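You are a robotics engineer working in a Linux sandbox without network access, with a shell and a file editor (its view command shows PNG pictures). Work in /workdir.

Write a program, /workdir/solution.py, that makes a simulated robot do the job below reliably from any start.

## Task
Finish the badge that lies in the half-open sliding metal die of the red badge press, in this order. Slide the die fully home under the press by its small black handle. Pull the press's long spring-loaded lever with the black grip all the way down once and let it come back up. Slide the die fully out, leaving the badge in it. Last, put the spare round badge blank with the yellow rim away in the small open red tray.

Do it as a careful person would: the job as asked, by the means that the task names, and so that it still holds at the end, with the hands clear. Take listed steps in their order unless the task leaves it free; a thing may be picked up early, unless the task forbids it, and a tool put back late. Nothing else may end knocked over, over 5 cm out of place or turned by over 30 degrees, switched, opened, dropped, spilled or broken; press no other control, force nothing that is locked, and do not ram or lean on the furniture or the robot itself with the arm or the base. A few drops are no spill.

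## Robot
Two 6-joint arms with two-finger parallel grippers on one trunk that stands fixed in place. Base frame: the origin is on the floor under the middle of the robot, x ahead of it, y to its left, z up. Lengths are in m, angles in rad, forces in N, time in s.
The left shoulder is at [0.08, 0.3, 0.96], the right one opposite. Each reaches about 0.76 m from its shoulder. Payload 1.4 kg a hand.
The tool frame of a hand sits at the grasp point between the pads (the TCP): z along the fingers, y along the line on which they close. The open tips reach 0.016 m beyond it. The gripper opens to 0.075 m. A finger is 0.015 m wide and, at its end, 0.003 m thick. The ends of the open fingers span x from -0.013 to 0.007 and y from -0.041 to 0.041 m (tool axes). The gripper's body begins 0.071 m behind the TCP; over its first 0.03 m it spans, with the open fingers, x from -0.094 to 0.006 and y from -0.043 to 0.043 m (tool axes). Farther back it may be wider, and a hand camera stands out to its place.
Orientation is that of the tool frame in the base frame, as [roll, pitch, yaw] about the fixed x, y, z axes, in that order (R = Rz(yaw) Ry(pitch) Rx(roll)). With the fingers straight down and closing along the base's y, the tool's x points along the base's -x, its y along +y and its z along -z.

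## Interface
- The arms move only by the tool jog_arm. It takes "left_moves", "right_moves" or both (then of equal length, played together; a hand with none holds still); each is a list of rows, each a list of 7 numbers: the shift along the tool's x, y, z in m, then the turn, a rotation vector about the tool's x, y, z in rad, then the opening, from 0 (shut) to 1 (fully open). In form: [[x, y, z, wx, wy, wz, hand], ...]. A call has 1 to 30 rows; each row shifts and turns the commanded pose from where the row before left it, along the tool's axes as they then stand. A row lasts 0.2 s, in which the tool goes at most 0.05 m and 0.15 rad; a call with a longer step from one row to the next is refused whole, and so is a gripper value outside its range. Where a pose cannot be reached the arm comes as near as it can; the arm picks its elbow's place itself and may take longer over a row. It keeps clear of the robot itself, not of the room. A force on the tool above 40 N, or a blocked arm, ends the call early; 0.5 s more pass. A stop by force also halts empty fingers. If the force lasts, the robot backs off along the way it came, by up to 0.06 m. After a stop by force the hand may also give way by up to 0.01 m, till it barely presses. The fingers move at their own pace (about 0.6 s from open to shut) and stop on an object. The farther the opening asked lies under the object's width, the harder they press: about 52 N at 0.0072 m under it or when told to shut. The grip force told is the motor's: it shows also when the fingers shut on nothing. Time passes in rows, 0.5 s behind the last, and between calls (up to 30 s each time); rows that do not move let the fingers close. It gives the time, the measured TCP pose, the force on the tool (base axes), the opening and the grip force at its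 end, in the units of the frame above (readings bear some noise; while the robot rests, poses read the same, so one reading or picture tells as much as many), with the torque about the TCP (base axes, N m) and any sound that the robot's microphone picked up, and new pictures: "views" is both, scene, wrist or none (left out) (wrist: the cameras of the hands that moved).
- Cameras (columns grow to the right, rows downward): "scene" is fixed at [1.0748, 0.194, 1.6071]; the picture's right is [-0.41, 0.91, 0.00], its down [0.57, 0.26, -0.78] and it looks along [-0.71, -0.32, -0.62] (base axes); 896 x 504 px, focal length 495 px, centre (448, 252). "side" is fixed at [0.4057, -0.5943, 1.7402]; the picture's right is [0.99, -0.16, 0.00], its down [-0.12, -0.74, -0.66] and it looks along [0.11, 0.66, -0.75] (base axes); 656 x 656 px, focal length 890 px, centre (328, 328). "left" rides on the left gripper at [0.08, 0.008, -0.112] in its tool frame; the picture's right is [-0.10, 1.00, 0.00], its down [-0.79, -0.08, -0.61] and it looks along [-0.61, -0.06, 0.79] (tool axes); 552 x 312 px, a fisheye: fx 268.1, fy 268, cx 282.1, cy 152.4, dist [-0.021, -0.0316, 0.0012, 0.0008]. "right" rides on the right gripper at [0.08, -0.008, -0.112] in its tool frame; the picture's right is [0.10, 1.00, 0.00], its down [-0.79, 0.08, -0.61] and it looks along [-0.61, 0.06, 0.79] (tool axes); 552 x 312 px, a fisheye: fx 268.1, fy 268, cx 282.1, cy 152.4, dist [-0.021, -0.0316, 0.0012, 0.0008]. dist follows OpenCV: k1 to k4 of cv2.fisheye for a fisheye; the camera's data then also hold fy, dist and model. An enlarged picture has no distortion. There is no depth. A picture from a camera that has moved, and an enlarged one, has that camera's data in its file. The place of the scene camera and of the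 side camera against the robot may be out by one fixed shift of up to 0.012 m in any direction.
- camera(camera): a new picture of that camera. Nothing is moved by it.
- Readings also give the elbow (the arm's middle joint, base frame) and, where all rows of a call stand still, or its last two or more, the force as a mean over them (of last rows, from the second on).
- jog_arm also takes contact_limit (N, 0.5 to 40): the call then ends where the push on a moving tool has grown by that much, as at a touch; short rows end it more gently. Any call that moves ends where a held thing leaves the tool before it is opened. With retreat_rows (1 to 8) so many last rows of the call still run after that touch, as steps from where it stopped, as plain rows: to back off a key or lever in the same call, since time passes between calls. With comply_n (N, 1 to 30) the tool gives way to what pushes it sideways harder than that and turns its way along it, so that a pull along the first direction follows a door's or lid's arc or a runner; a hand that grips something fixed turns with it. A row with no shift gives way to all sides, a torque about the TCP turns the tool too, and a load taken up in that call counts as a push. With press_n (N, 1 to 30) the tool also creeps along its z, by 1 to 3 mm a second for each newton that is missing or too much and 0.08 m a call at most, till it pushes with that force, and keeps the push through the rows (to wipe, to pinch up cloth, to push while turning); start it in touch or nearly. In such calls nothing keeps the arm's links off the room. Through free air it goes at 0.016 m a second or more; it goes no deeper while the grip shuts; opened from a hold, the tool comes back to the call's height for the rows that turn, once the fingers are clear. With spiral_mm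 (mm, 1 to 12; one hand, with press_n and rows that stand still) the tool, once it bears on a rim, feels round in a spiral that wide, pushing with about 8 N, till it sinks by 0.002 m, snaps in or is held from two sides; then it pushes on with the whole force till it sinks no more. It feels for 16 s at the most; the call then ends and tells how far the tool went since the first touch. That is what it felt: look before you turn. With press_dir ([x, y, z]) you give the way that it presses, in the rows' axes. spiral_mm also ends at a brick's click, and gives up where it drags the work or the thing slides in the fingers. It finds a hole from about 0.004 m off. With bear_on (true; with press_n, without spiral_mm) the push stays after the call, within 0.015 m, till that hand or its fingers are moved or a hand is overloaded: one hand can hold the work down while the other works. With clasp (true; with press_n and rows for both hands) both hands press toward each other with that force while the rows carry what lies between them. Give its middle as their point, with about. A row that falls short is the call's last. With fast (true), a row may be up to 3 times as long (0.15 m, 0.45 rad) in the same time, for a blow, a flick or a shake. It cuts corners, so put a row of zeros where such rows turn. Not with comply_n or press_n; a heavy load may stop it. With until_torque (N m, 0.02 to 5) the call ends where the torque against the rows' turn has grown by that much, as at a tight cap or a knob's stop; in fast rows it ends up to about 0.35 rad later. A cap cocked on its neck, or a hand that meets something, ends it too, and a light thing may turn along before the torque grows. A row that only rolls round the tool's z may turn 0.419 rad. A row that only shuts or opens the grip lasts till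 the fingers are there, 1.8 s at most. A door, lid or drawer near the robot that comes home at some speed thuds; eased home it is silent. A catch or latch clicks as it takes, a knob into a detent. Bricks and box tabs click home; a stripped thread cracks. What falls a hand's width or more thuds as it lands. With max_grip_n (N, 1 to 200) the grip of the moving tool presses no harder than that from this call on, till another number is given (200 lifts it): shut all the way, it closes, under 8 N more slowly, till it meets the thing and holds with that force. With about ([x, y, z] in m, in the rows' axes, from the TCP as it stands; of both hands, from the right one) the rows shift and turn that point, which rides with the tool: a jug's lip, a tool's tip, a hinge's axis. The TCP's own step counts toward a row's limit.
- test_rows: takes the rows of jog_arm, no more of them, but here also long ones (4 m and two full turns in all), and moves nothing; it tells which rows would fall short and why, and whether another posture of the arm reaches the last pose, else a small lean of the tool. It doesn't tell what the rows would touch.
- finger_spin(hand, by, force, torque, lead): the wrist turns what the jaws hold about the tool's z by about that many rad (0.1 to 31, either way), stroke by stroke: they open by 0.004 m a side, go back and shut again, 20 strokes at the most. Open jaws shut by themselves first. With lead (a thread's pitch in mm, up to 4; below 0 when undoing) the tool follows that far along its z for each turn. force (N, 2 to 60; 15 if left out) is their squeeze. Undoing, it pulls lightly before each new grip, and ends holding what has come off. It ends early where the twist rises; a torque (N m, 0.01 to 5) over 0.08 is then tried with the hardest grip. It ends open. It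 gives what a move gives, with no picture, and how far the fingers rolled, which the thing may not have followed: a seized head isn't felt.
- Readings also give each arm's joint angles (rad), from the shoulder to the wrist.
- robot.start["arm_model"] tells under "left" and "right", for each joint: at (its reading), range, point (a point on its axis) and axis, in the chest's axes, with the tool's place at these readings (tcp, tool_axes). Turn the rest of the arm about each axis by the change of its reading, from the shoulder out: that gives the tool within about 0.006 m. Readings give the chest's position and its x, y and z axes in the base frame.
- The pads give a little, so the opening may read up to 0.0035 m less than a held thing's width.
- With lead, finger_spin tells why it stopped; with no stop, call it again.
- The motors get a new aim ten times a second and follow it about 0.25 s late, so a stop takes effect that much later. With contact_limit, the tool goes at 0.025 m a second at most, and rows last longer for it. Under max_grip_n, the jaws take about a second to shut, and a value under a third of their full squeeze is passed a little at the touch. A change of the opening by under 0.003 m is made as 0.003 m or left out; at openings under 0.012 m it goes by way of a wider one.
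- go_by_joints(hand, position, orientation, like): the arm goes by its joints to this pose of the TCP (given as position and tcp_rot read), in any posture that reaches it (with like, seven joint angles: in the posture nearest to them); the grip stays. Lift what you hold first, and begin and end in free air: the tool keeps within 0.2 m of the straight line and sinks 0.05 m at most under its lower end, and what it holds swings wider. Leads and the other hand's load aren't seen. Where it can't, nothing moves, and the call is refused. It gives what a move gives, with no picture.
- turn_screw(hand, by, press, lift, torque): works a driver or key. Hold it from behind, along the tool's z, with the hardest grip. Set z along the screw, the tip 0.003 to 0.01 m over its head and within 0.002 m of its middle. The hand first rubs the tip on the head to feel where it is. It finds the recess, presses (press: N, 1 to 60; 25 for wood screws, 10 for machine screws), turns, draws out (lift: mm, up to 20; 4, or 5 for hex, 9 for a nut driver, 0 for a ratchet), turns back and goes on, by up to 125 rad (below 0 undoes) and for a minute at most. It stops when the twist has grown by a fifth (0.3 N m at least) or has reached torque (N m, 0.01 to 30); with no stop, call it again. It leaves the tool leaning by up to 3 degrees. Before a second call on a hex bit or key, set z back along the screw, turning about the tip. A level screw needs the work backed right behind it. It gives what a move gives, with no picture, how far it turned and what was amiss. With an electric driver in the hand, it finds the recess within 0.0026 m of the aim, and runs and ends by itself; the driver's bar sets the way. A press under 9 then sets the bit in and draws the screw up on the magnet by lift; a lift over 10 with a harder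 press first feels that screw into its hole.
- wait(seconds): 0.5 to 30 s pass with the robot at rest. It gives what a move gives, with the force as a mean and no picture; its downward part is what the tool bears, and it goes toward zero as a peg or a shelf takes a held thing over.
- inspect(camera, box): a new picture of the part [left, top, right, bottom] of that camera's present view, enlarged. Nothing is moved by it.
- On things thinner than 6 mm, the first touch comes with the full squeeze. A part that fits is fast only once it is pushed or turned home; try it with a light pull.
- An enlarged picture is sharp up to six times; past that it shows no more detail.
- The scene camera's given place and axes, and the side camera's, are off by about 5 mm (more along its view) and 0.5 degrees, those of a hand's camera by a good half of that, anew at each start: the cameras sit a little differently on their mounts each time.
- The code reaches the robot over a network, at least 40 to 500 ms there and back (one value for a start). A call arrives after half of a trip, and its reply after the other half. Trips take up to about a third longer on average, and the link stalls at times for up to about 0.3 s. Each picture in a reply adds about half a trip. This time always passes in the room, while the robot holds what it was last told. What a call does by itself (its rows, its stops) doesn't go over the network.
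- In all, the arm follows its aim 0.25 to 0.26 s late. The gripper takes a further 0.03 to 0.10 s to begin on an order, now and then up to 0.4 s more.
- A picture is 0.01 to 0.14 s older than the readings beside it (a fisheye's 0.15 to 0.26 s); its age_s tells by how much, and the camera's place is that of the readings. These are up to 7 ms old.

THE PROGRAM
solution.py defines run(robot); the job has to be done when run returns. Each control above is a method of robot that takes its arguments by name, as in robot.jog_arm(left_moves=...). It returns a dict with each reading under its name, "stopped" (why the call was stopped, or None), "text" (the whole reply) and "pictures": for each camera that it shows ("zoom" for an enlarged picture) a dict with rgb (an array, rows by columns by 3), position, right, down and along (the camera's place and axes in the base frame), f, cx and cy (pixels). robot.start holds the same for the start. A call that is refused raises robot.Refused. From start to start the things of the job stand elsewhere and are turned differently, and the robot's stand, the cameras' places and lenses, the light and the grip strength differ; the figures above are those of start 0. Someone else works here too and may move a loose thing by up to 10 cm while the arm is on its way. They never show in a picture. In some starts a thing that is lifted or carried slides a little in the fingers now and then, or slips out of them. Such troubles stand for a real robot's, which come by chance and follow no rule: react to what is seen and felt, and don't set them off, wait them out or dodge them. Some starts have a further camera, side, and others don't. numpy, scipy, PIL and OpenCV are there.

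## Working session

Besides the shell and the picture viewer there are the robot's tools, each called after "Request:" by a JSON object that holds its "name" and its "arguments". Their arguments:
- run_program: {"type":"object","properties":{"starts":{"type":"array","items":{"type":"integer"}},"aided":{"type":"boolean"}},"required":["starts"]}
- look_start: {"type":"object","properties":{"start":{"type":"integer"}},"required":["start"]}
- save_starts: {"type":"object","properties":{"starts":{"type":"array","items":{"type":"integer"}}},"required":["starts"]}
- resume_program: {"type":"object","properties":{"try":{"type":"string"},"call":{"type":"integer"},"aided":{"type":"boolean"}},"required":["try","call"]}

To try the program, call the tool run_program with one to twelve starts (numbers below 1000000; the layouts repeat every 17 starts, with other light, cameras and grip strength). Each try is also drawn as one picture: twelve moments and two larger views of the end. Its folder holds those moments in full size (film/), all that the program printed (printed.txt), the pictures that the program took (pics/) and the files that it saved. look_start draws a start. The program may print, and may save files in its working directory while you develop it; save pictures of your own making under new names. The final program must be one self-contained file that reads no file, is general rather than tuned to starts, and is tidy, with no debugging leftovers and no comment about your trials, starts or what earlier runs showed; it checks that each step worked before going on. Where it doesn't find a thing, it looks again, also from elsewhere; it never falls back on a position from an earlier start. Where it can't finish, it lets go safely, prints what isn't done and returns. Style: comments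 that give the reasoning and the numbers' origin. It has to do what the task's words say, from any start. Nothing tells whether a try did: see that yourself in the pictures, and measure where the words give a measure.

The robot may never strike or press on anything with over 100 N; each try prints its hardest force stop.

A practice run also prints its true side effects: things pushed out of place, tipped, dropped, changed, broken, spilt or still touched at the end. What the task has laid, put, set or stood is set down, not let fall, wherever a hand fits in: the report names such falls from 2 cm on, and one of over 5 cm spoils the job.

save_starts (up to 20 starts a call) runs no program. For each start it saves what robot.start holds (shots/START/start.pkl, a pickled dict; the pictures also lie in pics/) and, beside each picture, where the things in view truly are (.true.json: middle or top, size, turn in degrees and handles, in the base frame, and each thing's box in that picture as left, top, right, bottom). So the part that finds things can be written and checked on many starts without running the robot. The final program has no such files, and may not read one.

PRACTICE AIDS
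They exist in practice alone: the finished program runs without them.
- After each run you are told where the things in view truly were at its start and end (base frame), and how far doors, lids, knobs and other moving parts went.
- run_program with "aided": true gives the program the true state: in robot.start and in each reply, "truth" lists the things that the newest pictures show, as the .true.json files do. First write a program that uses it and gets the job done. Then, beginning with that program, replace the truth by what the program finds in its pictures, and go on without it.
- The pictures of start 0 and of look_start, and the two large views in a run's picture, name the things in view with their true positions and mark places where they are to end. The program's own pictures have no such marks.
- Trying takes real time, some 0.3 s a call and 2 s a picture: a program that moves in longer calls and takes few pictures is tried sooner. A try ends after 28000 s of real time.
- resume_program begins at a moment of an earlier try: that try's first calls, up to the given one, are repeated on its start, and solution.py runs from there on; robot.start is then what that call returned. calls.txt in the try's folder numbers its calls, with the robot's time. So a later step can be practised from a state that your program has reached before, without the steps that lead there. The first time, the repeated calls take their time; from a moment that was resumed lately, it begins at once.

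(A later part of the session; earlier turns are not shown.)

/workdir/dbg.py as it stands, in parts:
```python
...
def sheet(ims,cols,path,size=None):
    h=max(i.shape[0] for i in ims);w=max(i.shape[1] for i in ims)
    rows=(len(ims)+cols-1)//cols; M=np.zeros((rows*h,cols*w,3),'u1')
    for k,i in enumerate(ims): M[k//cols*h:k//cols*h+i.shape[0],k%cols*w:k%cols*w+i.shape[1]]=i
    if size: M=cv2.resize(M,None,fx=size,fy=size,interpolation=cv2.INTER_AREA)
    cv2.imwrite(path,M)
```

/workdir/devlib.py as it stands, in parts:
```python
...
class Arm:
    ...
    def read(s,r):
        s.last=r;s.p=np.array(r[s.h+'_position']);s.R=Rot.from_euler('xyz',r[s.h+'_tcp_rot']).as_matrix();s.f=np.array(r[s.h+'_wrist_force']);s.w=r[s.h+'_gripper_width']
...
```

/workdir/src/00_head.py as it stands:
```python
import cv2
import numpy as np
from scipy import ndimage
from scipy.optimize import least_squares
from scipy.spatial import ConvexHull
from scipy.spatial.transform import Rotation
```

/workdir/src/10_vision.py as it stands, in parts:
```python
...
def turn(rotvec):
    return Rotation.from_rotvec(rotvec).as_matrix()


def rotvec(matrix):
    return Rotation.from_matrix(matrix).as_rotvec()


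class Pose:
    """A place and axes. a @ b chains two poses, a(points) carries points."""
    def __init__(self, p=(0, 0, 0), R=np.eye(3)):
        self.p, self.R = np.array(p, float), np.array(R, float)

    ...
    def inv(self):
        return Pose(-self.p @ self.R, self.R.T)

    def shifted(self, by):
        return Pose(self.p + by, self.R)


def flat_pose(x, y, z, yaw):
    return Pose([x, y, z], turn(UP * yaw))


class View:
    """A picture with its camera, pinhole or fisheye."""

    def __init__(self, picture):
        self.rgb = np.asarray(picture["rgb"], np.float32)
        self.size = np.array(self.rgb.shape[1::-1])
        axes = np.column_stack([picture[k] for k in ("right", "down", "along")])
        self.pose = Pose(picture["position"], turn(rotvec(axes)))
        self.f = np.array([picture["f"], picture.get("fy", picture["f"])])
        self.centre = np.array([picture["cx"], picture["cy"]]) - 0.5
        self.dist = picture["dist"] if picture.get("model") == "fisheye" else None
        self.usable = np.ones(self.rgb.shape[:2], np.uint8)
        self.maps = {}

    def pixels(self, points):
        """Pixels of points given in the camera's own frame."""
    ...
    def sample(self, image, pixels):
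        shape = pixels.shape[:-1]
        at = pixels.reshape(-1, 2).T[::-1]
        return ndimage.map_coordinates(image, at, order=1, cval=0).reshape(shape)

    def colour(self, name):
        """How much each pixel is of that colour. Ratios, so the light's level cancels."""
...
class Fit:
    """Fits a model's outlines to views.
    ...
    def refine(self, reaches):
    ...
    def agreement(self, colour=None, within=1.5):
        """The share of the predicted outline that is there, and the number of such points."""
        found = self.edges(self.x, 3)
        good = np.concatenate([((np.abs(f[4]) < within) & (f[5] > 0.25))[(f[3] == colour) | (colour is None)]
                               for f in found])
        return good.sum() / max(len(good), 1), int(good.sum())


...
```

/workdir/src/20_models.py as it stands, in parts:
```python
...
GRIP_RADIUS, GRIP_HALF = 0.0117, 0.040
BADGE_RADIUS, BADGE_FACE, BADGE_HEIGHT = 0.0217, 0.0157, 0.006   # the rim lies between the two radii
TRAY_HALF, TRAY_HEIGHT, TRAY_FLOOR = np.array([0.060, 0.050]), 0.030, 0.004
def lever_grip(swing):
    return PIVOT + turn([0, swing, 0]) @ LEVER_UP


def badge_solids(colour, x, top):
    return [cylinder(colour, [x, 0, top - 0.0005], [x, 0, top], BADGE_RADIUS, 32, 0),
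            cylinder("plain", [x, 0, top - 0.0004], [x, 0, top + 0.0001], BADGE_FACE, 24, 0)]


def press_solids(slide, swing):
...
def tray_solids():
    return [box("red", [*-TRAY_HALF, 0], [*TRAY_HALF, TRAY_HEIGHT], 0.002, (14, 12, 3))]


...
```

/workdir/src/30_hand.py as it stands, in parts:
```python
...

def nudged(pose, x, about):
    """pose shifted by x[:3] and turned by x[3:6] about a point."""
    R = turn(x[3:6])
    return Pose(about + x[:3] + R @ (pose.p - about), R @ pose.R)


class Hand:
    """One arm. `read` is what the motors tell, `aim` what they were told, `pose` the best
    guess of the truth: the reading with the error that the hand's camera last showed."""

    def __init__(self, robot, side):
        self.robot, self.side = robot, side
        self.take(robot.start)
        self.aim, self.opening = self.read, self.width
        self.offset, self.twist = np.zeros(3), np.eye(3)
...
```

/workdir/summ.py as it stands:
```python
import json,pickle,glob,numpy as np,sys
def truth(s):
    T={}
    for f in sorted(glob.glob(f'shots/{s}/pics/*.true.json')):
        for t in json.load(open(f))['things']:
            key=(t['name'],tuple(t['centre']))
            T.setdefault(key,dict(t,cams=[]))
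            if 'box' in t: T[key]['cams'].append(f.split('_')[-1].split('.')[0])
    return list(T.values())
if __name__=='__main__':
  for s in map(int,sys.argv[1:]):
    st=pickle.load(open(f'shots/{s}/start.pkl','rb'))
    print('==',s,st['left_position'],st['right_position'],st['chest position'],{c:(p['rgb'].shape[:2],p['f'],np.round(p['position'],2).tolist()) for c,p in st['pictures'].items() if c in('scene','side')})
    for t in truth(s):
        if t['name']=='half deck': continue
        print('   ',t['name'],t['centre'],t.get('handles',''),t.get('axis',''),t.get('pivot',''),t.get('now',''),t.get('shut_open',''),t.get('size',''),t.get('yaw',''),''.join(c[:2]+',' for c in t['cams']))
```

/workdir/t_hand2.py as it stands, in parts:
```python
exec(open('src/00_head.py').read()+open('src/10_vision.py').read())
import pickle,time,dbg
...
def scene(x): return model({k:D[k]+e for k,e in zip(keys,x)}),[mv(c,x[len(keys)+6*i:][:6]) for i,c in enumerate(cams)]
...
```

Request:
{"name": "run_program", "arguments": {"starts": [0], "aided": true}}

```text
start 0: the program ran to its end; ended at 56 s after 40 calls; force stops 1, the hardest at 44 N; side effects: none; picture: runs/005_start0/film.png
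truly, at the start (base frame, m): badge die middle [0.657, -0.176, 0.773], slid to 0.05 (shut 0.0, open 0.085); badge press lever middle [0.66, -0.179, 1.045], turned to -0.0 degrees (shut 0.0, open 60.0); badge blank middle [0.354, 0.036, 0.753], turned -168.0 degrees; badge tin middle [0.542, 0.03, 0.765], turned 110.0 degrees; badge blank middle [0.655, 0.344, 0.753], turned -45.0 degrees; badge blank middle [0.661, -0.18, 0.784], turned -45.0 degrees; press ram middle [0.697, -0.216, 0.828], slid to 0.0 (shut -0.001, open 0.022); half deck middle [0.718, 0.153, 0.756], turned -139.0 degrees; half deck middle [0.824, 0.259, 0.756], turned -131.0 degrees
truly, at the end (base frame, m): badge die middle [0.657, -0.176, 0.773], slid to 0.05 (shut 0.0, open 0.085); badge press lever middle [0.66, -0.179, 1.045], turned to -0.0 degrees (shut 0.0, open 60.0); badge blank middle [0.354, 0.036, 0.753], turned -168.0 degrees; badge tin middle [0.542, 0.03, 0.765], turned 110.0 degrees; press ram middle [0.697, -0.216, 0.828], slid to 0.0 (shut -0.001, open 0.022); badge blank middle [0.655, 0.344, 0.753], turned -45.0 degrees; badge blank middle [0.661, -0.18, 0.784], turned -45.0 degrees; half deck middle [0.718, 0.153, 0.756], turned -139.0 degrees; card shuffler run button middle [0.882, 0.009, 0.853], slid to -0.0 (shut 0.0, open 0.003); card shuffler battery cover middle [0.924, -0.033, 0.866], turned to -0.0 degrees (shut 0.0, open 110.0); pencil cup middle [0.87, -0.262, 1.405], turned -45.0 degrees; half deck middle [0.824, 0.259, 0.756], turned -131.0 degrees
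truly, parts that move: badge die slides from 0 (shut) to 85 (open) mm: 50 at the start, 50 to 50 on the way, 50 at the end; badge press lever turns from 0 (shut) to 60 (open) degrees: -0 at the start, -0 to 60 on the way, -0 at the end; press ram slides from -1 (shut) to 22 (open) mm: 0 at the start, 0 to 20 on the way, 0 at the end; card shuffler run button slides from 0 (shut) to 3 (open) mm: -0 at the start, -0 to -0 on the way, -0 at the end; shuffler drawer slides from 0 (shut) to 105 (open) mm: 0 at the start, 0 to 0 on the way, 0 at the end; card shuffler battery cover turns from 0 (shut) to 110 (open) degrees: -0 at the start, -0 to -0 on the way, -0 at the end
 -0.349]
chest position: [-0.0, 0.0002, 0.9599]
chest axes: [[1.0, 0.0001, 0.0001], [-0.0001, 1.0, -0.0001], [-0.0001, 0.0001, 1.0]]
stops so far: 1, the hardest at 44 N
stopped in row 2 (right hand): the force on the tool passed its limit at 44 N (the readings are from after the stop); the commanded pose is now the measured one
up72       t 40.7 tcp [156.6  -2.4 167.4] lag [-5.8 -2.4 41. ] [-5.6  4.5 -0.4] F [ 1.3  7.1 13.5] w 0.0255 {'die': 0.05, 'lever': 60.0} 
      angle 59.8 r 0.1868 T [ 2.6234 -0.1344 -0.14  ] [ 0.297  0.922  0.     2.079 -1.517  1.108 -1.564]
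up60       t 42.7 tcp [156.1  -1.2 179.4] lag [-6.3 -1.2 13.2] [-3.1  0.4 -0.9] F [-2.8 -1.9  0.1] w 0.0238 {'die': 0.05, 'lever': 56.4} 
      angle 55.9 r 0.1872 T [ 0.5728 -0.1061  0.25  ] [ 0.298  0.822  0.     2.112 -1.401  1.121 -1.517]
up48       t 44.6 tcp [150.1  -0.9 213.2] lag [-7.1 -0.9  9.2] [-2.5  1.5 -1.5] F [-2.8 -4.4 -0.1] w 0.0238 {'die': 0.05, 'lever': 45.6} 
      angle 44.9 r 0.1882 T [0.5303 0.0495 0.07  ] [ 0.284  0.672  0.     2.119 -1.244  1.119 -1.332]
up36       t 46.6 tcp [135.6  -1.1 247.5] lag [-8.5 -1.1  7.6] [-2.   1.7 -1.7] F [-0.6 -0.4  0.6] w 0.0238 {'die': 0.05, 'lever': 33.8} 
      angle 32.9 r 0.1885 T [0.594  0.1131 0.06  ] [ 0.25   0.555  0.     2.065 -1.066  1.086 -1.131]
up24       t 48.6 tcp [115.   -0.8 278.3] lag [-9.  -0.8  6. ] [-1.7  2.2 -1.7] F [-0.8 -1.   0.2] w 0.0238 {'die': 0.05, 'lever': 22.1} 
      angle 21.0 r 0.1895 T [0.6081 0.1556 0.08  ] [ 0.197  0.492  0.     1.963 -0.897  1.033 -0.929]
up12       t 50.5 tcp [ 87.3   0.5 303.7] lag [-10.1   0.5   3.9] [-1.7  2.9 -1.7] F [-0.6 -2.1  0.2] w 0.0238 {'die': 0.05, 'lever': 10.7} 
      angle 9.1 r 0.1893 T [0.4667 0.3818 0.21  ] [ 0.133  0.485  0.     1.826 -0.75   0.969 -0.731]
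up0        t 52.5 tcp [ 59.1   0.5 321.9] lag [-6.7  0.5  0.8] [-0.9  2.6 -1. ] F [4.5 3.9 0. ] w 0.0235 {'die': 0.05, 'lever': -0.0} 
      angle -1.7 r 0.1902 T [ 0.0707  0.5657 -0.14  ] [ 0.066  0.524  0.     1.644 -0.59   0.892 -0.531]
open0      t 54.2 tcp [ 63.    0.4 319.4] lag [-2.8  0.4 -1.7] [-0.7 -0.6 -0.4] F [2.6 2.3 0.2] w 0.075 {'die': 0.05, 'lever': -0.0} 
      angle -0.5 r 0.1898 T [-0.0778  0.0778 -0.06  ] [ 0.066  0.524  0.     1.644 -0.585  0.878 -0.478]
off0       t 55.8 tcp [ 60.   98.  311.2] lag [-5.8 -2.  -9.9] [ 0.2 -1.7 -0.4] F [-3.2 -2.6  0.4] w 0.075 {'die': 0.05, 'lever': -0.0} 
      angle -0.2 r 0.1811 T [ 0.     -0.0141 -0.01  ] [-0.103  0.304  0.     1.979 -0.674  0.71  -0.48 ]
```

```bash
cd /workdir; cut -c1-200 runs/005_start0/printed.txt | head -44; ls runs/005_start0/pics/*.png | tr '\n' ' '; python3 - <<'E'
import cv2,glob,dbg
d='runs/005_start0/'
f=sorted(glob.glob(d+'fit_*'))
ims=[cv2.imread(x) for x in (f[1],f[3],f[5])]
sc=cv2.imread(sorted(glob.glob(d+'pics/*scene.png'))[-1]);sd=cv2.imread(sorted(glob.glob(d+'pics/*side.png'))[-1])
ims+=[sc[190:502,100:652],sd[344:656,104:656],cv2.imread(sorted(glob.glob(d+'pics/*right.png'))[-1])]
dbg.sheet(ims,3,'pics/s005.png')
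E
```

```text
view       t 4.0 tcp [180.6  60.7 111.4] lag [0.6 0.7 1.4] [-0.5 -0.1 -0. ] F [1.1 5.  0.2] w 0.075 {'die': 0.05, 'lever': -0.0} 
mount [ 0.0025 -0.0022 -0.0019  0.0006  0.0009  0.0009] (np.float64(0.8625), 69)
  loc view slide 0.05 swing 0.0 off [4.  2.8 8.3] [-1.3 -0.1  0.6] agree [  0.84 242.  ] sd [0.0008 0.0019 0.0016 0.0008]
v2         t 6.2 tcp [159.  135.3 197.8] lag [-1.  -4.7 -2.2] [ 0.   0.6 -0.1] F [-2.4 -3.8  0.7] w 0.075 {'die': 0.05, 'lever': -0.0} 
  loc v2 slide 0.0494 swing 0.0 off [ 1.3  3.6 10.8] [-1.2  0.5  1.2] agree [  0.96 286.  ] sd [0.0032 0.0028 0.0035 0.0009]
pre        t 9.7 tcp [ 68.5 120.7 319.1] lag [ 2.7  0.7 -2. ] [ 0.4 -0.1  0. ] F [4.2 0.8 0.3] w 0.075 {'die': 0.05, 'lever': -0.0} 
  loc pre0 slide 0.0494 swing -0.7 off [ 1.3  3.6 10.8] [-1.2  0.5  1.2] agree [ 1. 24.] sd [0.0074 0.0073 0.0065 0.01  ]
pre        t 12.2 tcp [ 65.1  74.5 320.9] lag [1.8 2.7 1.5] [-0.2  0.7  0. ] F [ 2.9  3.2 -0.4] w 0.075 {'die': 0.05, 'lever': -0.0} 
  loc pre slide 0.0494 swing -0.6 off [ 1.3  3.6 10.8] [-1.2  0.5  1.2] agree [ 1. 23.] sd [0.0071 0.0049 0.0053 0.01  ]
in         t 14.6 tcp [ 64.4  -0.1 321.4] lag [0.3 2.6 1.8] [-0.3  0.8  0.1] F [ 3.7  4.3 -0.2] w 0.075 {'die': 0.05, 'lever': -0.0} 
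in         t 14.6 tcp [ 64.4  -0.1 321.4] lag [0.3 2.6 1.8] [-0.3  0.8  0.1] F [ 3.7  4.3 -0.2] w 0.075 {'die': 0.05, 'lever': -0.0} 
  loc in slide 0.0494 swing -0.5 off [ 1.3  3.6 10.8] [-1.2  0.5  1.2] agree [ 1. 20.] sd [0.0068 0.002  0.0042 0.01  ]
grip       t 16.7 tcp [ 63.4  -0.2 322.3] lag [-0.7  2.4  2.7] [-0.5  0.9 -0.1] F [2.4 3.4 0. ] w 0.0235 {'die': 0.05, 'lever': 0.4} 
  loc grip slide 0.0494 swing -0.3 off [ 1.3  3.6 10.8] [-1.2  0.5  1.2] agree [1. 3.] sd [0.0083 0.0072 0.009  0.01  ]
down6      t 18.6 tcp [ 77.9  -0.5 313.4] lag [-4.3 -0.5  2.1] [-0.7  0.   0.1] F [-4.2 -3.7  0.8] w 0.0235 {'die': 0.05, 'lever': 5.9} 
      angle 4.6 r 0.192 T [ 0.1273 -0.099   0.23  ] [ 0.098  0.497  0.     1.723 -0.637  0.901 -0.592]
down12     t 20.2 tcp [ 93.3  -0.2 302. ] lag [-4.2 -0.2  2.2] [-0.6 -0.   0.2] F [-4.7 -4.3  0.9] w 0.0232 {'die': 0.05, 'lever': 11.8} 
      angle 10.6 r 0.1917 T [ 0.1768 -0.1909  0.2   ] [ 0.129  0.48   0.     1.81  -0.705  0.934 -0.698]
down18     t 21.7 tcp [106.9  -0.3 289. ] lag [-4.6 -0.3  2.3] [-0.6  0.   0.1] F [-4.7 -5.4  0.4] w 0.0232 {'die': 0.05, 'lever': 17.8} 
      angle 16.6 r 0.1909 T [ 0.1838 -0.2121  0.16  ] [ 0.162  0.475  0.     1.89  -0.78   0.965 -0.803]
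down24     t 23.3 tcp [119.1   0.2 274.8] lag [-4.9  0.2  2.5] [-0.  -0.4 -0.5] F [-3.5 -4.9  1.8] w 0.0232 {'die': 0.05, 'lever': 23.6} 
      angle 22.5 r 0.1904 T [ 0.5091 -0.2687  0.09  ] [ 0.195  0.476  0.     1.958 -0.84   1.011 -0.906]
down30     t 24.9 tcp [130.   -0.1 260.2] lag [-4.9 -0.1  3.6] [-0.1 -0.6 -0.6] F [-3.6 -4.7  3.3] w 0.0235 {'die': 0.05, 'lever': 29.3} 
      angle 28.3 r 0.1904 T [ 0.396 -0.297  0.23 ] [ 0.222  0.499  0.     2.016 -0.922  1.038 -1.004]
down36     t 26.4 tcp [138.5  -0.1 245. ] lag [-5.7 -0.1  5.1] [-0.2 -1.1 -0.6] F [-3.3 -3.8  2.5] w 0.0235 {'die': 0.05, 'lever': 34.8} 
      angle 33.8 r 0.1898 T [ 0.3606 -0.3465  0.22  ] [ 0.244  0.534  0.     2.061 -1.004  1.061 -1.1  ]
down42     t 28.0 tcp [145.9  -0.  228.1] lag [-5.7 -0.   5.8] [-0.4 -1.3 -0.6] F [-2.3 -2.   2.8] w 0.0235 {'die': 0.05, 'lever': 40.6} 
      angle 39.7 r 0.1893 T [ 0.3111 -0.4384  0.17  ] [ 0.265  0.583  0.     2.096 -1.091  1.08  -1.199]
down48     t 29.6 tcp [151.6  -0.2 211.6] lag [-5.6 -0.2  7.6] [-0.6 -1.7 -0.6] F [-2.8 -2.7  4. ] w 0.0235 {'die': 0.05, 'lever': 46.1} 
      angle 45.3 r 0.1892 T [ 0.3111 -0.4525  0.21  ] [ 0.279  0.641  0.     2.119 -1.173  1.096 -1.295]
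down54     t 31.1 tcp [155.9  -0.5 191.8] lag [-5.  -0.5  6.5] [-0.7 -1.4 -0.3] F [-1.8 -1.1  4.7] w 0.0235 {'die': 0.05, 'lever': 52.4} 
      angle 51.8 r 0.1887 T [ 0.5374 -0.3677  0.09  ] [ 0.29   0.719  0.     2.128 -1.265  1.103 -1.403]
down60     t 32.7 tcp [158.1  -0.4 173.5] lag [-4.4 -0.4  7.3] [-0.8 -1.5 -0.2] F [-1.6 -0.8  5. ] w 0.0235 {'die': 0.05, 'lever': 58.2} 
      angle 57.7 r 0.1886 T [ 0.4596 -0.4879  0.12  ] [ 0.295  0.799  0.     2.122 -1.342  1.105 -1.506]
down66     t 34.2 tcp [158.   -0.9 167.2] lag [-4.5 -0.9 20.9] [-2.4  0.9 -0.3] F [0.8 3.2 8.1] w 0.0235 {'die': 0.05, 'lever': 60.0} 
      angle 59.7 r 0.1881 T [ 0.7849 -0.3182  0.08  ] [ 0.297  0.855  0.     2.108 -1.415  1.105 -1.532]
down72     t 35.8 tcp [157.5  -2.  167. ] lag [-5.  -2.  40.6] [-4.8  2.9 -0.2] F [ 2.1  7.  15.1] w 0.025 {'die': 0.05, 'lever': 60.0} 
      angle 59.9 r 0.1876 T [ 2.5456 -0.5233  0.3   ] [ 0.295  0.904  0.     2.087 -1.491  1.103 -1.543]
down78     t 37.4 tcp [156.8  -3.  166.3] lag [-5.7 -3.  59.7] [-5.7  5.1  0.4] F [ 5.8 17.7 27.9] w 0.0257 {'die': 0.05, 'lever': 60.0} 
      angle 60.2 r 0.1868 T [ 4.3982 -1.6122  0.31  ] [ 0.291  0.929  0.     2.072 -1.518  1.089 -1.574]
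down84     t 38.3 tcp [156.7  -2.5 169.3] lag [0. 0. 0.] [0. 0. 0.] F [-0.   1.6  4.5] w 0.0255 {'die': 0.05, 'lever': 60.0} stopped in row 2 (right hand): the force on the tool passed its limit at 44
      angle 59.4 r 0.1869 T [ 2.3122 -0.1202 -0.08  ] [ 0.284  0.922  0.     2.073 -1.511  1.072 -1.607]
t: 38.3
left_position: [0.3972, 0.3022, 0.8848]
runs/005_start0/pics/000_left.png runs/005_start0/pics/000_right.png runs/005_start0/pics/000_scene.png runs/005_start0/pics/000_side.png runs/005_start0/pics/002_right.png runs/005_start0/pics/003_right.png runs/005_start0/pics/006_right.png runs/005_start0/pics/008_right.png runs/005_start0/pics/012_right.png runs/005_start0/pics/014_right.png runs/005_start0/pics/016_right.png runs/005_start0/pics/035_scene.png runs/005_start0/pics/036_side.png runs/005_start0/pics/037_right.png 
```

View /workdir/pics/s005.png

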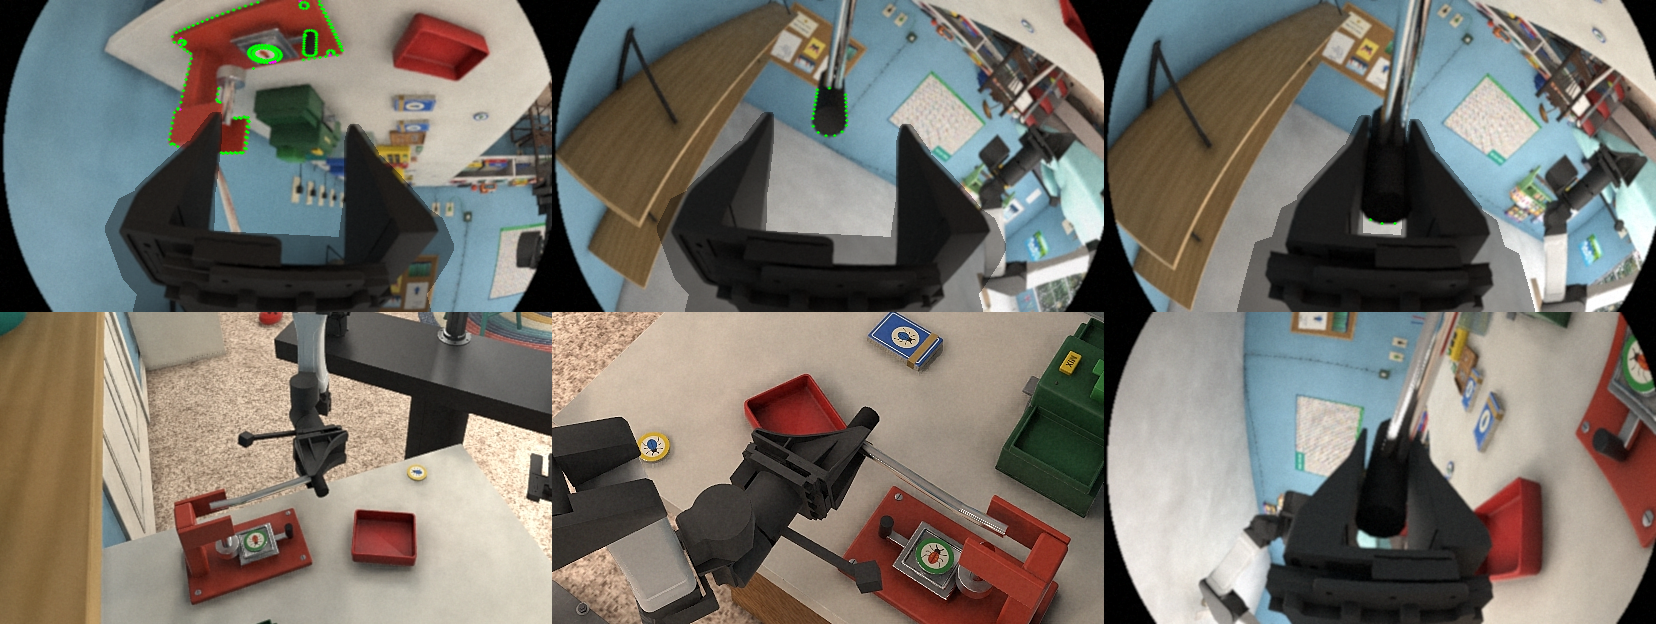

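Request:
{"name": "save_starts", "arguments": {"starts": [17,18,19,20,21,22,23,24,25,26,27,28,29,30,31,32,33]}}

```text
shots/17: start.pkl, pics/000_scene.true.json, pics/000_right.true.json, pics/000_left.true.json, pics/000_side.true.json
shots/18: start.pkl, pics/000_scene.true.json, pics/000_right.true.json, pics/000_left.true.json, pics/000_side.true.json
shots/19: start.pkl, pics/000_scene.true.json, pics/000_right.true.json, pics/000_left.true.json, pics/000_side.true.json
shots/20: start.pkl, pics/000_scene.true.json, pics/000_right.true.json, pics/000_left.true.json, pics/000_side.true.json
shots/21: start.pkl, pics/000_scene.true.json, pics/000_right.true.json, pics/000_left.true.json, pics/000_side.true.json
shots/22: start.pkl, pics/000_scene.true.json, pics/000_right.true.json, pics/000_left.true.json, pics/000_side.true.json
shots/23: start.pkl, pics/000_scene.true.json, pics/000_right.true.json, pics/000_left.true.json, pics/000_side.true.json
shots/24: start.pkl, pics/000_scene.true.json, pics/000_right.true.json, pics/000_left.true.json, pics/000_side.true.json
shots/25: start.pkl, pics/000_scene.true.json, pics/000_right.true.json, pics/000_left.true.json, pics/000_side.true.json
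shots/26: start.pkl, pics/000_scene.true.json, pics/000_right.true.json, pics/000_left.true.json, pics/000_side.true.json
shots/27: start.pkl, pics/000_scene.true.json, pics/000_right.true.json, pics/000_left.true.json, pics/000_side.true.json
shots/28: start.pkl, pics/000_scene.true.json, pics/000_right.true.json, pics/000_left.true.json, pics/000_side.true.json
shots/29: start.pkl, pics/000_scene.true.json, pics/000_right.true.json, pics/000_left.true.json, pics/000_side.true.json
shots/30: start.pkl, pics/000_scene.true.json, pics/000_right.true.json, pics/000_left.true.json, pics/000_side.true.json
shots/31: start.pkl, pics/000_scene.true.json, pics/000_right.true.json, pics/000_left.true.json, pics/000_side.true.json
shots/32: start.pkl, pics/000_scene.true.json, pics/000_right.true.json, pics/000_left.true.json, pics/000_side.true.json
shots/33: start.pkl, pics/000_scene.true.json, pics/000_right.true.json, pics/000_left.true.json, pics/000_side.true.json
```

Request:
{"name": "save_starts", "arguments": {"starts": [34,35,36,37,38,39,40,41,42,43,44,45,46,47,48,49,50]}}

```text
shots/34: start.pkl, pics/000_scene.true.json, pics/000_right.true.json, pics/000_left.true.json, pics/000_side.true.json
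shots/35: start.pkl, pics/000_scene.true.json, pics/000_right.true.json, pics/000_left.true.json, pics/000_side.true.json
shots/36: start.pkl, pics/000_scene.true.json, pics/000_right.true.json, pics/000_left.true.json, pics/000_side.true.json
shots/37: start.pkl, pics/000_scene.true.json, pics/000_right.true.json, pics/000_left.true.json, pics/000_side.true.json
shots/38: start.pkl, pics/000_scene.true.json, pics/000_right.true.json, pics/000_left.true.json, pics/000_side.true.json
shots/39: start.pkl, pics/000_scene.true.json, pics/000_right.true.json, pics/000_left.true.json, pics/000_side.true.json
shots/40: start.pkl, pics/000_scene.true.json, pics/000_right.true.json, pics/000_left.true.json, pics/000_side.true.json
shots/41: start.pkl, pics/000_scene.true.json, pics/000_right.true.json, pics/000_left.true.json, pics/000_side.true.json
shots/42: start.pkl, pics/000_scene.true.json, pics/000_right.true.json, pics/000_left.true.json, pics/000_side.true.json
shots/43: start.pkl, pics/000_scene.true.json, pics/000_right.true.json, pics/000_left.true.json, pics/000_side.true.json
shots/44: start.pkl, pics/000_scene.true.json, pics/000_right.true.json, pics/000_left.true.json, pics/000_side.true.json
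shots/45: start.pkl, pics/000_scene.true.json, pics/000_right.true.json, pics/000_left.true.json, pics/000_side.true.json
shots/46: start.pkl, pics/000_scene.true.json, pics/000_right.true.json, pics/000_left.true.json, pics/000_side.true.json
shots/47: start.pkl, pics/000_scene.true.json, pics/000_right.true.json, pics/000_left.true.json, pics/000_side.true.json
shots/48: start.pkl, pics/000_scene.true.json, pics/000_right.true.json, pics/000_left.true.json, pics/000_side.true.json
shots/49: start.pkl, pics/000_scene.true.json, pics/000_right.true.json, pics/000_left.true.json, pics/000_side.true.json
shots/50: start.pkl, pics/000_scene.true.json, pics/000_right.true.json, pics/000_left.true.json, pics/000_side.true.json
```

```bash
cd /workdir; cat > src/25_find.py <<'E'
# ---------------------------------------------------------------- finding things on the desk

DESK_Z = 0.75       # a first guess only: near a thing the hand's camera measures afresh
CELL = 0.004
DESK_X, DESK_Y = np.arange(0.1, 1.0, CELL), np.arange(-0.8, 0.8, CELL)    # all that the arms reach


def from_above(view, colour, height):
    """The view's colour map laid flat on the plane at that height over the desk."""
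    x, y = np.meshgrid(DESK_X, DESK_Y, indexing="ij")
    points = view.pose.inv()(np.stack([x, y, np.full(x.shape, DESK_Z + height)], -1))
    return view.sample(view.colour(colour) * view.usable, view.pixels(points)) * (points[..., 2] > 0)


def likely_places(views, layers, yaws, size, count=3):
    """Where a pattern matches best in any view, best first.

    A layer is (colour, height, weight, inside(x, y)): that part of the plane
    should show that colour or, with a negative weight, should not.
    """
    half = int(size / CELL)
    kx, ky = np.meshgrid(*[np.arange(-half, half + 1) * CELL] * 2, indexing="ij")
    places = []
    for view in views:
        flat = [from_above(view, colour, height) for colour, height, _, _ in layers]
        scores = np.zeros((len(yaws), *flat[0].shape), np.float32)
        for score, yaw in zip(scores, yaws):
            x, y = kx * np.cos(yaw) + ky * np.sin(yaw), ky * np.cos(yaw) - kx * np.sin(yaw)
            for plane, (_, _, weight, inside) in zip(flat, layers):
                kernel = inside(x, y).astype(np.float32)
                score += cv2.filter2D(plane, -1, weight * kernel / kernel.sum(), borderType=cv2.BORDER_CONSTANT)
        for _ in range(count):
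            k, i, j = np.unravel_index(np.argmax(scores), scores.shape)
            places.append((scores[k, i, j], flat_pose(DESK_X[i], DESK_Y[j], DESK_Z, yaws[k])))
            scores[:, max(0, i - half // 2):i + half // 2 + 1, max(0, j - half // 2):j + half // 2 + 1] = -1
    return sorted(places, key=lambda place: -place[0])


def rectangle(x0, x1, half_y, band=None):
    """A rectangle, or the band of that width round it."""
    def inside(x, y):
        out = np.maximum(np.maximum(x0 - x, x - x1), np.abs(y) - half_y)
        return out <= 0 if band is None else (out > band / 2) & (out < band * 1.5)
    return inside


def ring(inner, outer):
    return lambda x, y: (np.hypot(x, y) >= inner) & (np.hypot(x, y) <= outer)


def fit_on_desk(view, guess, solids):
    """Slide and turn the model on the desk till it fits the view: its pose and the agreement."""
    def scene(x):
        place = flat_pose(0, 0, x[3], x[2]).shifted([x[0], x[1], 0])
        return solids, [(guess @ place).inv() @ nudged(view.pose, np.r_[0, 0, 0, x[4:]], view.pose.p)]

    fit = Fit([view], scene, [0.02, 0.02, 0.15, view.doubt[0]] + [view.doubt[1]] * 3).refine([8, 6, 4, 3])
    return guess @ flat_pose(fit.x[0], fit.x[1], 0, fit.x[2]), fit.agreement()[0]


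def confirmed(views, places, solids, least_score, least_agreement):
    """The first likely place where the model's outline is really there, averaged over the views that see it."""
    for score, guess in places:
        if score < least_score:
            break
        fits = [fit_on_desk(view, guess, solids) for view in views]
        if DEBUG: print('   cand', round(float(score), 2), guess.p[:2], [round(float(f[1]), 2) for f in fits])
        good = [(guess.inv() @ pose, share ** 2 / view.doubt[1] ** 2)
                for (pose, share), view in zip(fits, views) if share > least_agreement]
        if good:
            mean = np.average([[*pose.p, rotvec(pose.R)[2]] for pose, _ in good], 0, [w for _, w in good])
            return guess @ flat_pose(*mean)
    return None


def find_press(views, slide):
    layers = [("red", 0.014, 1.0, rectangle(-0.080, 0.140, 0.065)),
              ("red", 0.014, -0.6, rectangle(-0.080, 0.140, 0.065, 0.015)),
              ("red", 0.140, 0.4, rectangle(-0.068, 0.018, 0.033)),
              ("green", 0.037, 0.6, rectangle(slide - 0.022, slide + 0.022, 0.022)),
              ("black", lever_grip(0)[2], 0.2, rectangle(0.058, 0.082, GRIP_HALF))]
    places = likely_places(views, layers, np.radians(np.arange(0, 360, 7.5)), 0.19, 2)
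    return confirmed(views, places, press_solids(slide, 0), 0.45, 0.4)


def find_tray(views, press):
    x, y = TRAY_HALF
    layers = [("red", TRAY_HEIGHT / 2, 1.0, rectangle(-x, x, y)),
              ("red", TRAY_HEIGHT / 2, -0.8, rectangle(-x, x, y, 0.016))]
    places = likely_places(views, layers, np.radians(np.arange(0, 180, 7.5)), 0.115, 4)
    on_press = rectangle(-0.11, 0.17, 0.095)
    places = [place for place in places if not on_press(*press.inv()(place[1].p)[:2])]
    return confirmed(views, places, tray_solids(), 0.4, 0.45)


def find_blank(views):
    layers = [("yellow", BADGE_HEIGHT, 1.0, ring(BADGE_FACE, BADGE_RADIUS)),
              ("yellow", BADGE_HEIGHT, -0.7, ring(0, 0.010)),
              ("yellow", BADGE_HEIGHT, -1.0, ring(0.028, 0.038))]
    places = likely_places(views, layers, [0.0], 0.04)
    return confirmed(views, places, badge_solids("yellow", 0, BADGE_HEIGHT), 0.15, 0.45)
E
python3 - <<'E'
s=open('src/10_vision.py').read()
s=s.replace('''    def __init__(self, picture):
''','''    def __init__(self, picture):
        self.doubt = (0.006, 0.009)     # how far a fixed camera may sit from its given pose (m, rad)
''')
s=s.replace('''class View:''','''def nudged(pose, x, about):
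    """pose shifted by x[:3] and turned by x[3:6] about a point."""
    R = turn(x[3:6])
    return Pose(about + x[:3] + R @ (pose.p - about), R @ pose.R)


class View:''')
open('src/10_vision.py','w').write(s)
s=open('src/30_hand.py').read()
a=s.index('def nudged');b=s.index('class Hand')
open('src/30_hand.py','w').write(s[:a]+s[b:])
open('src/00_head.py','a').write('DEBUG = True\n')
E
cat > t_find.py <<'E'
import glob,sys,pickle,time
exec(''.join(open(f).read() for f in sorted(glob.glob('src/[012]*.py'))))
import summ
np.set_printoptions(precision=3,suppress=True,linewidth=160)
DEBUG=len(sys.argv)>1 and sys.argv[1]=='v'
S=[int(a) for a in sys.argv[2:]] or sorted(int(d.split('/')[1]) for d in glob.glob('shots/*'))
for s in S:
    st=pickle.load(open(f'shots/{s}/start.pkl','rb'));T=summ.truth(s)
    ram=[t for t in T if t['name']=='press ram'][0]['centre'];tin=[t for t in T if t['name']=='badge tin'][0]
    bl=[t for t in T if t['name']=='badge blank' and t['yaw']!=-45][0]['centre']
    out=[];t0=time.time()
    for cams in (('scene','side'),('scene',),('side',)):
        if not all(c in st['pictures'] for c in cams): out.append('no side');continue
        V=[View(st['pictures'][c]) for c in cams]
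        P=find_press(V,0.05);tr=find_tray(V,flat_pose(*ram[:2],.75,np.radians(135)));b=find_blank(V)
        e=lambda P,c:'--' if P is None else f'{np.linalg.norm(P.p[:2]-c[:2])*1000:.0f}'
        y=lambda P,a,m:'--' if P is None else f'{(np.degrees(rotvec(P.R)[2])-a+m/2)%m-m/2:.0f}'
        out.append(f"P {e(P,ram):>2}/{y(P,135,360):>2} T {e(tr,tin['centre']):>2}/{y(tr,tin['yaw'],180):>2} B {e(b,bl):>2}")
    print(s,' | '.join(out),f'{time.time()-t0:.0f}s',flush=True)
E
(python3 t_find.py q $(seq 0 12) > f1.txt & python3 t_find.py q $(seq 13 25) > f2.txt; wait); cat f1.txt f2.txt
```

```text
0 P  3/ 0 T  6/-1 B  5 | P  4/ 0 T  6/-1 B  2 | P  3/ 0 T 12/-0 B  8 4s
1 P  5/-0 T  5/ 0 B  4 | P  5/-0 T  4/ 0 B  4 | P  5/-0 T 10/ 1 B  8 4s
2 P  4/ 0 T  7/ 0 B  8 | P  5/ 0 T  8/ 0 B  2 | P  5/ 0 T 16/ 0 B 12 4s
3 P  4/-0 T 14/ 0 B  7 | P 19/ 0 T 40/ 0 B 28 | P  4/-0 T 12/ 1 B  7 4s
4 P  4/ 0 T 19/-1 B 11 | P  4/ 0 T 16/-2 B  7 | P --/-- T 22/-1 B 12 4s
5 P  8/ 0 T  8/-0 B  9 | P 13/-0 T 14/-0 B 17 | P  8/ 0 T  6/ 0 B  4 4s
6 P  3/ 0 T 18/-0 B 18 | P  6/ 0 T 21/-0 B 22 | P  6/ 0 T 388/-82 B  9 4s
7 P  7/-0 T  1/ 0 B  2 | P 11/-0 T  1/ 0 B 10 | P  2/ 0 T 590/52 B  4 4s
8 P 11/ 0 T 14/-1 B 13 | P  9/ 0 T 14/-1 B 13 | P 16/ 0 T --/-- B 14 4s
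9 P  4/ 0 T 13/-1 B  8 | P 12/ 1 T 11/-0 B  8 | P  5/ 0 T 16/-1 B 11 4s
10 P  1/-0 T 10/-0 B  8 | P  2/ 0 T  9/-0 B  4 | P  4/-0 T --/-- B  8 4s
11 P  3/-0 T  6/ 0 B  1 | P  2/ 0 T 10/-90 B  2 | P  3/-0 T  8/ 0 B  2 4s
12 P 17/-0 T 17/-0 B 17 | P 28/-0 T 21/-0 B 30 | P  7/-0 T 17/-0 B 12 4s
13 P  7/ 0 T 13/89 B  8 | P  8/ 0 T --/-- B 17 | P  8/ 0 T --/-- B  8 4s
14 P  4/-0 T  3/ 1 B  4 | P  4/-0 T  9/ 1 B  4 | P  5/-0 T  3/ 0 B  4 4s
15 P  6/ 0 T  7/ 0 B  3 | P 10/ 0 T  4/ 1 B  5 | P  6/-0 T 17/-1 B 12 4s
16 P  6/ 0 T  3/-0 B  5 | P 13/ 0 T 16/-1 B 13 | P  4/ 0 T  4/ 0 B  3 4s
17 P  4/-0 T 11/-1 B 29 | P 11/ 0 T 26/-1 B 29 | P  4/-0 T  9/-1 B  4 4s
18 P  5/-0 T  9/ 0 B  4 | P  7/-0 T --/-- B  6 | P  3/-0 T 10/ 0 B  4 4s
19 P  6/-0 T 10/-0 B  5 | P  5/-0 T 10/-0 B  4 | P  6/ 0 T --/-- B  6 4s
20 P  6/ 0 T  3/ 0 B  6 | P  6/ 0 T  3/ 1 B  6 | P  6/ 0 T  9/-86 B  6 4s
21 P  7/-0 T  9/-1 B  4 | P  9/-0 T  4/-1 B  4 | P 12/ 0 T 22/-1 B 575 4s
22 P  6/-0 T 11/-0 B  6 | P  7/-0 T  9/ 0 B  6 | P 17/-0 T 37/-0 B 647 4s
23 P  5/ 0 T  6/-1 B  6 | P --/-- T 19/-1 B 18 | P  8/-0 T  4/-0 B  6 4s
24 P  6/-0 T 12/ 0 B 18 | P  4/-0 T 13/ 1 B 10 | P 12/-0 T 26/ 0 B 18 4s
25 P 13/ 0 T 21/-0 B  8 | P 13/ 0 T 21/-0 B 21 | P  5/ 0 T  6/-0 B  8 5s
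```

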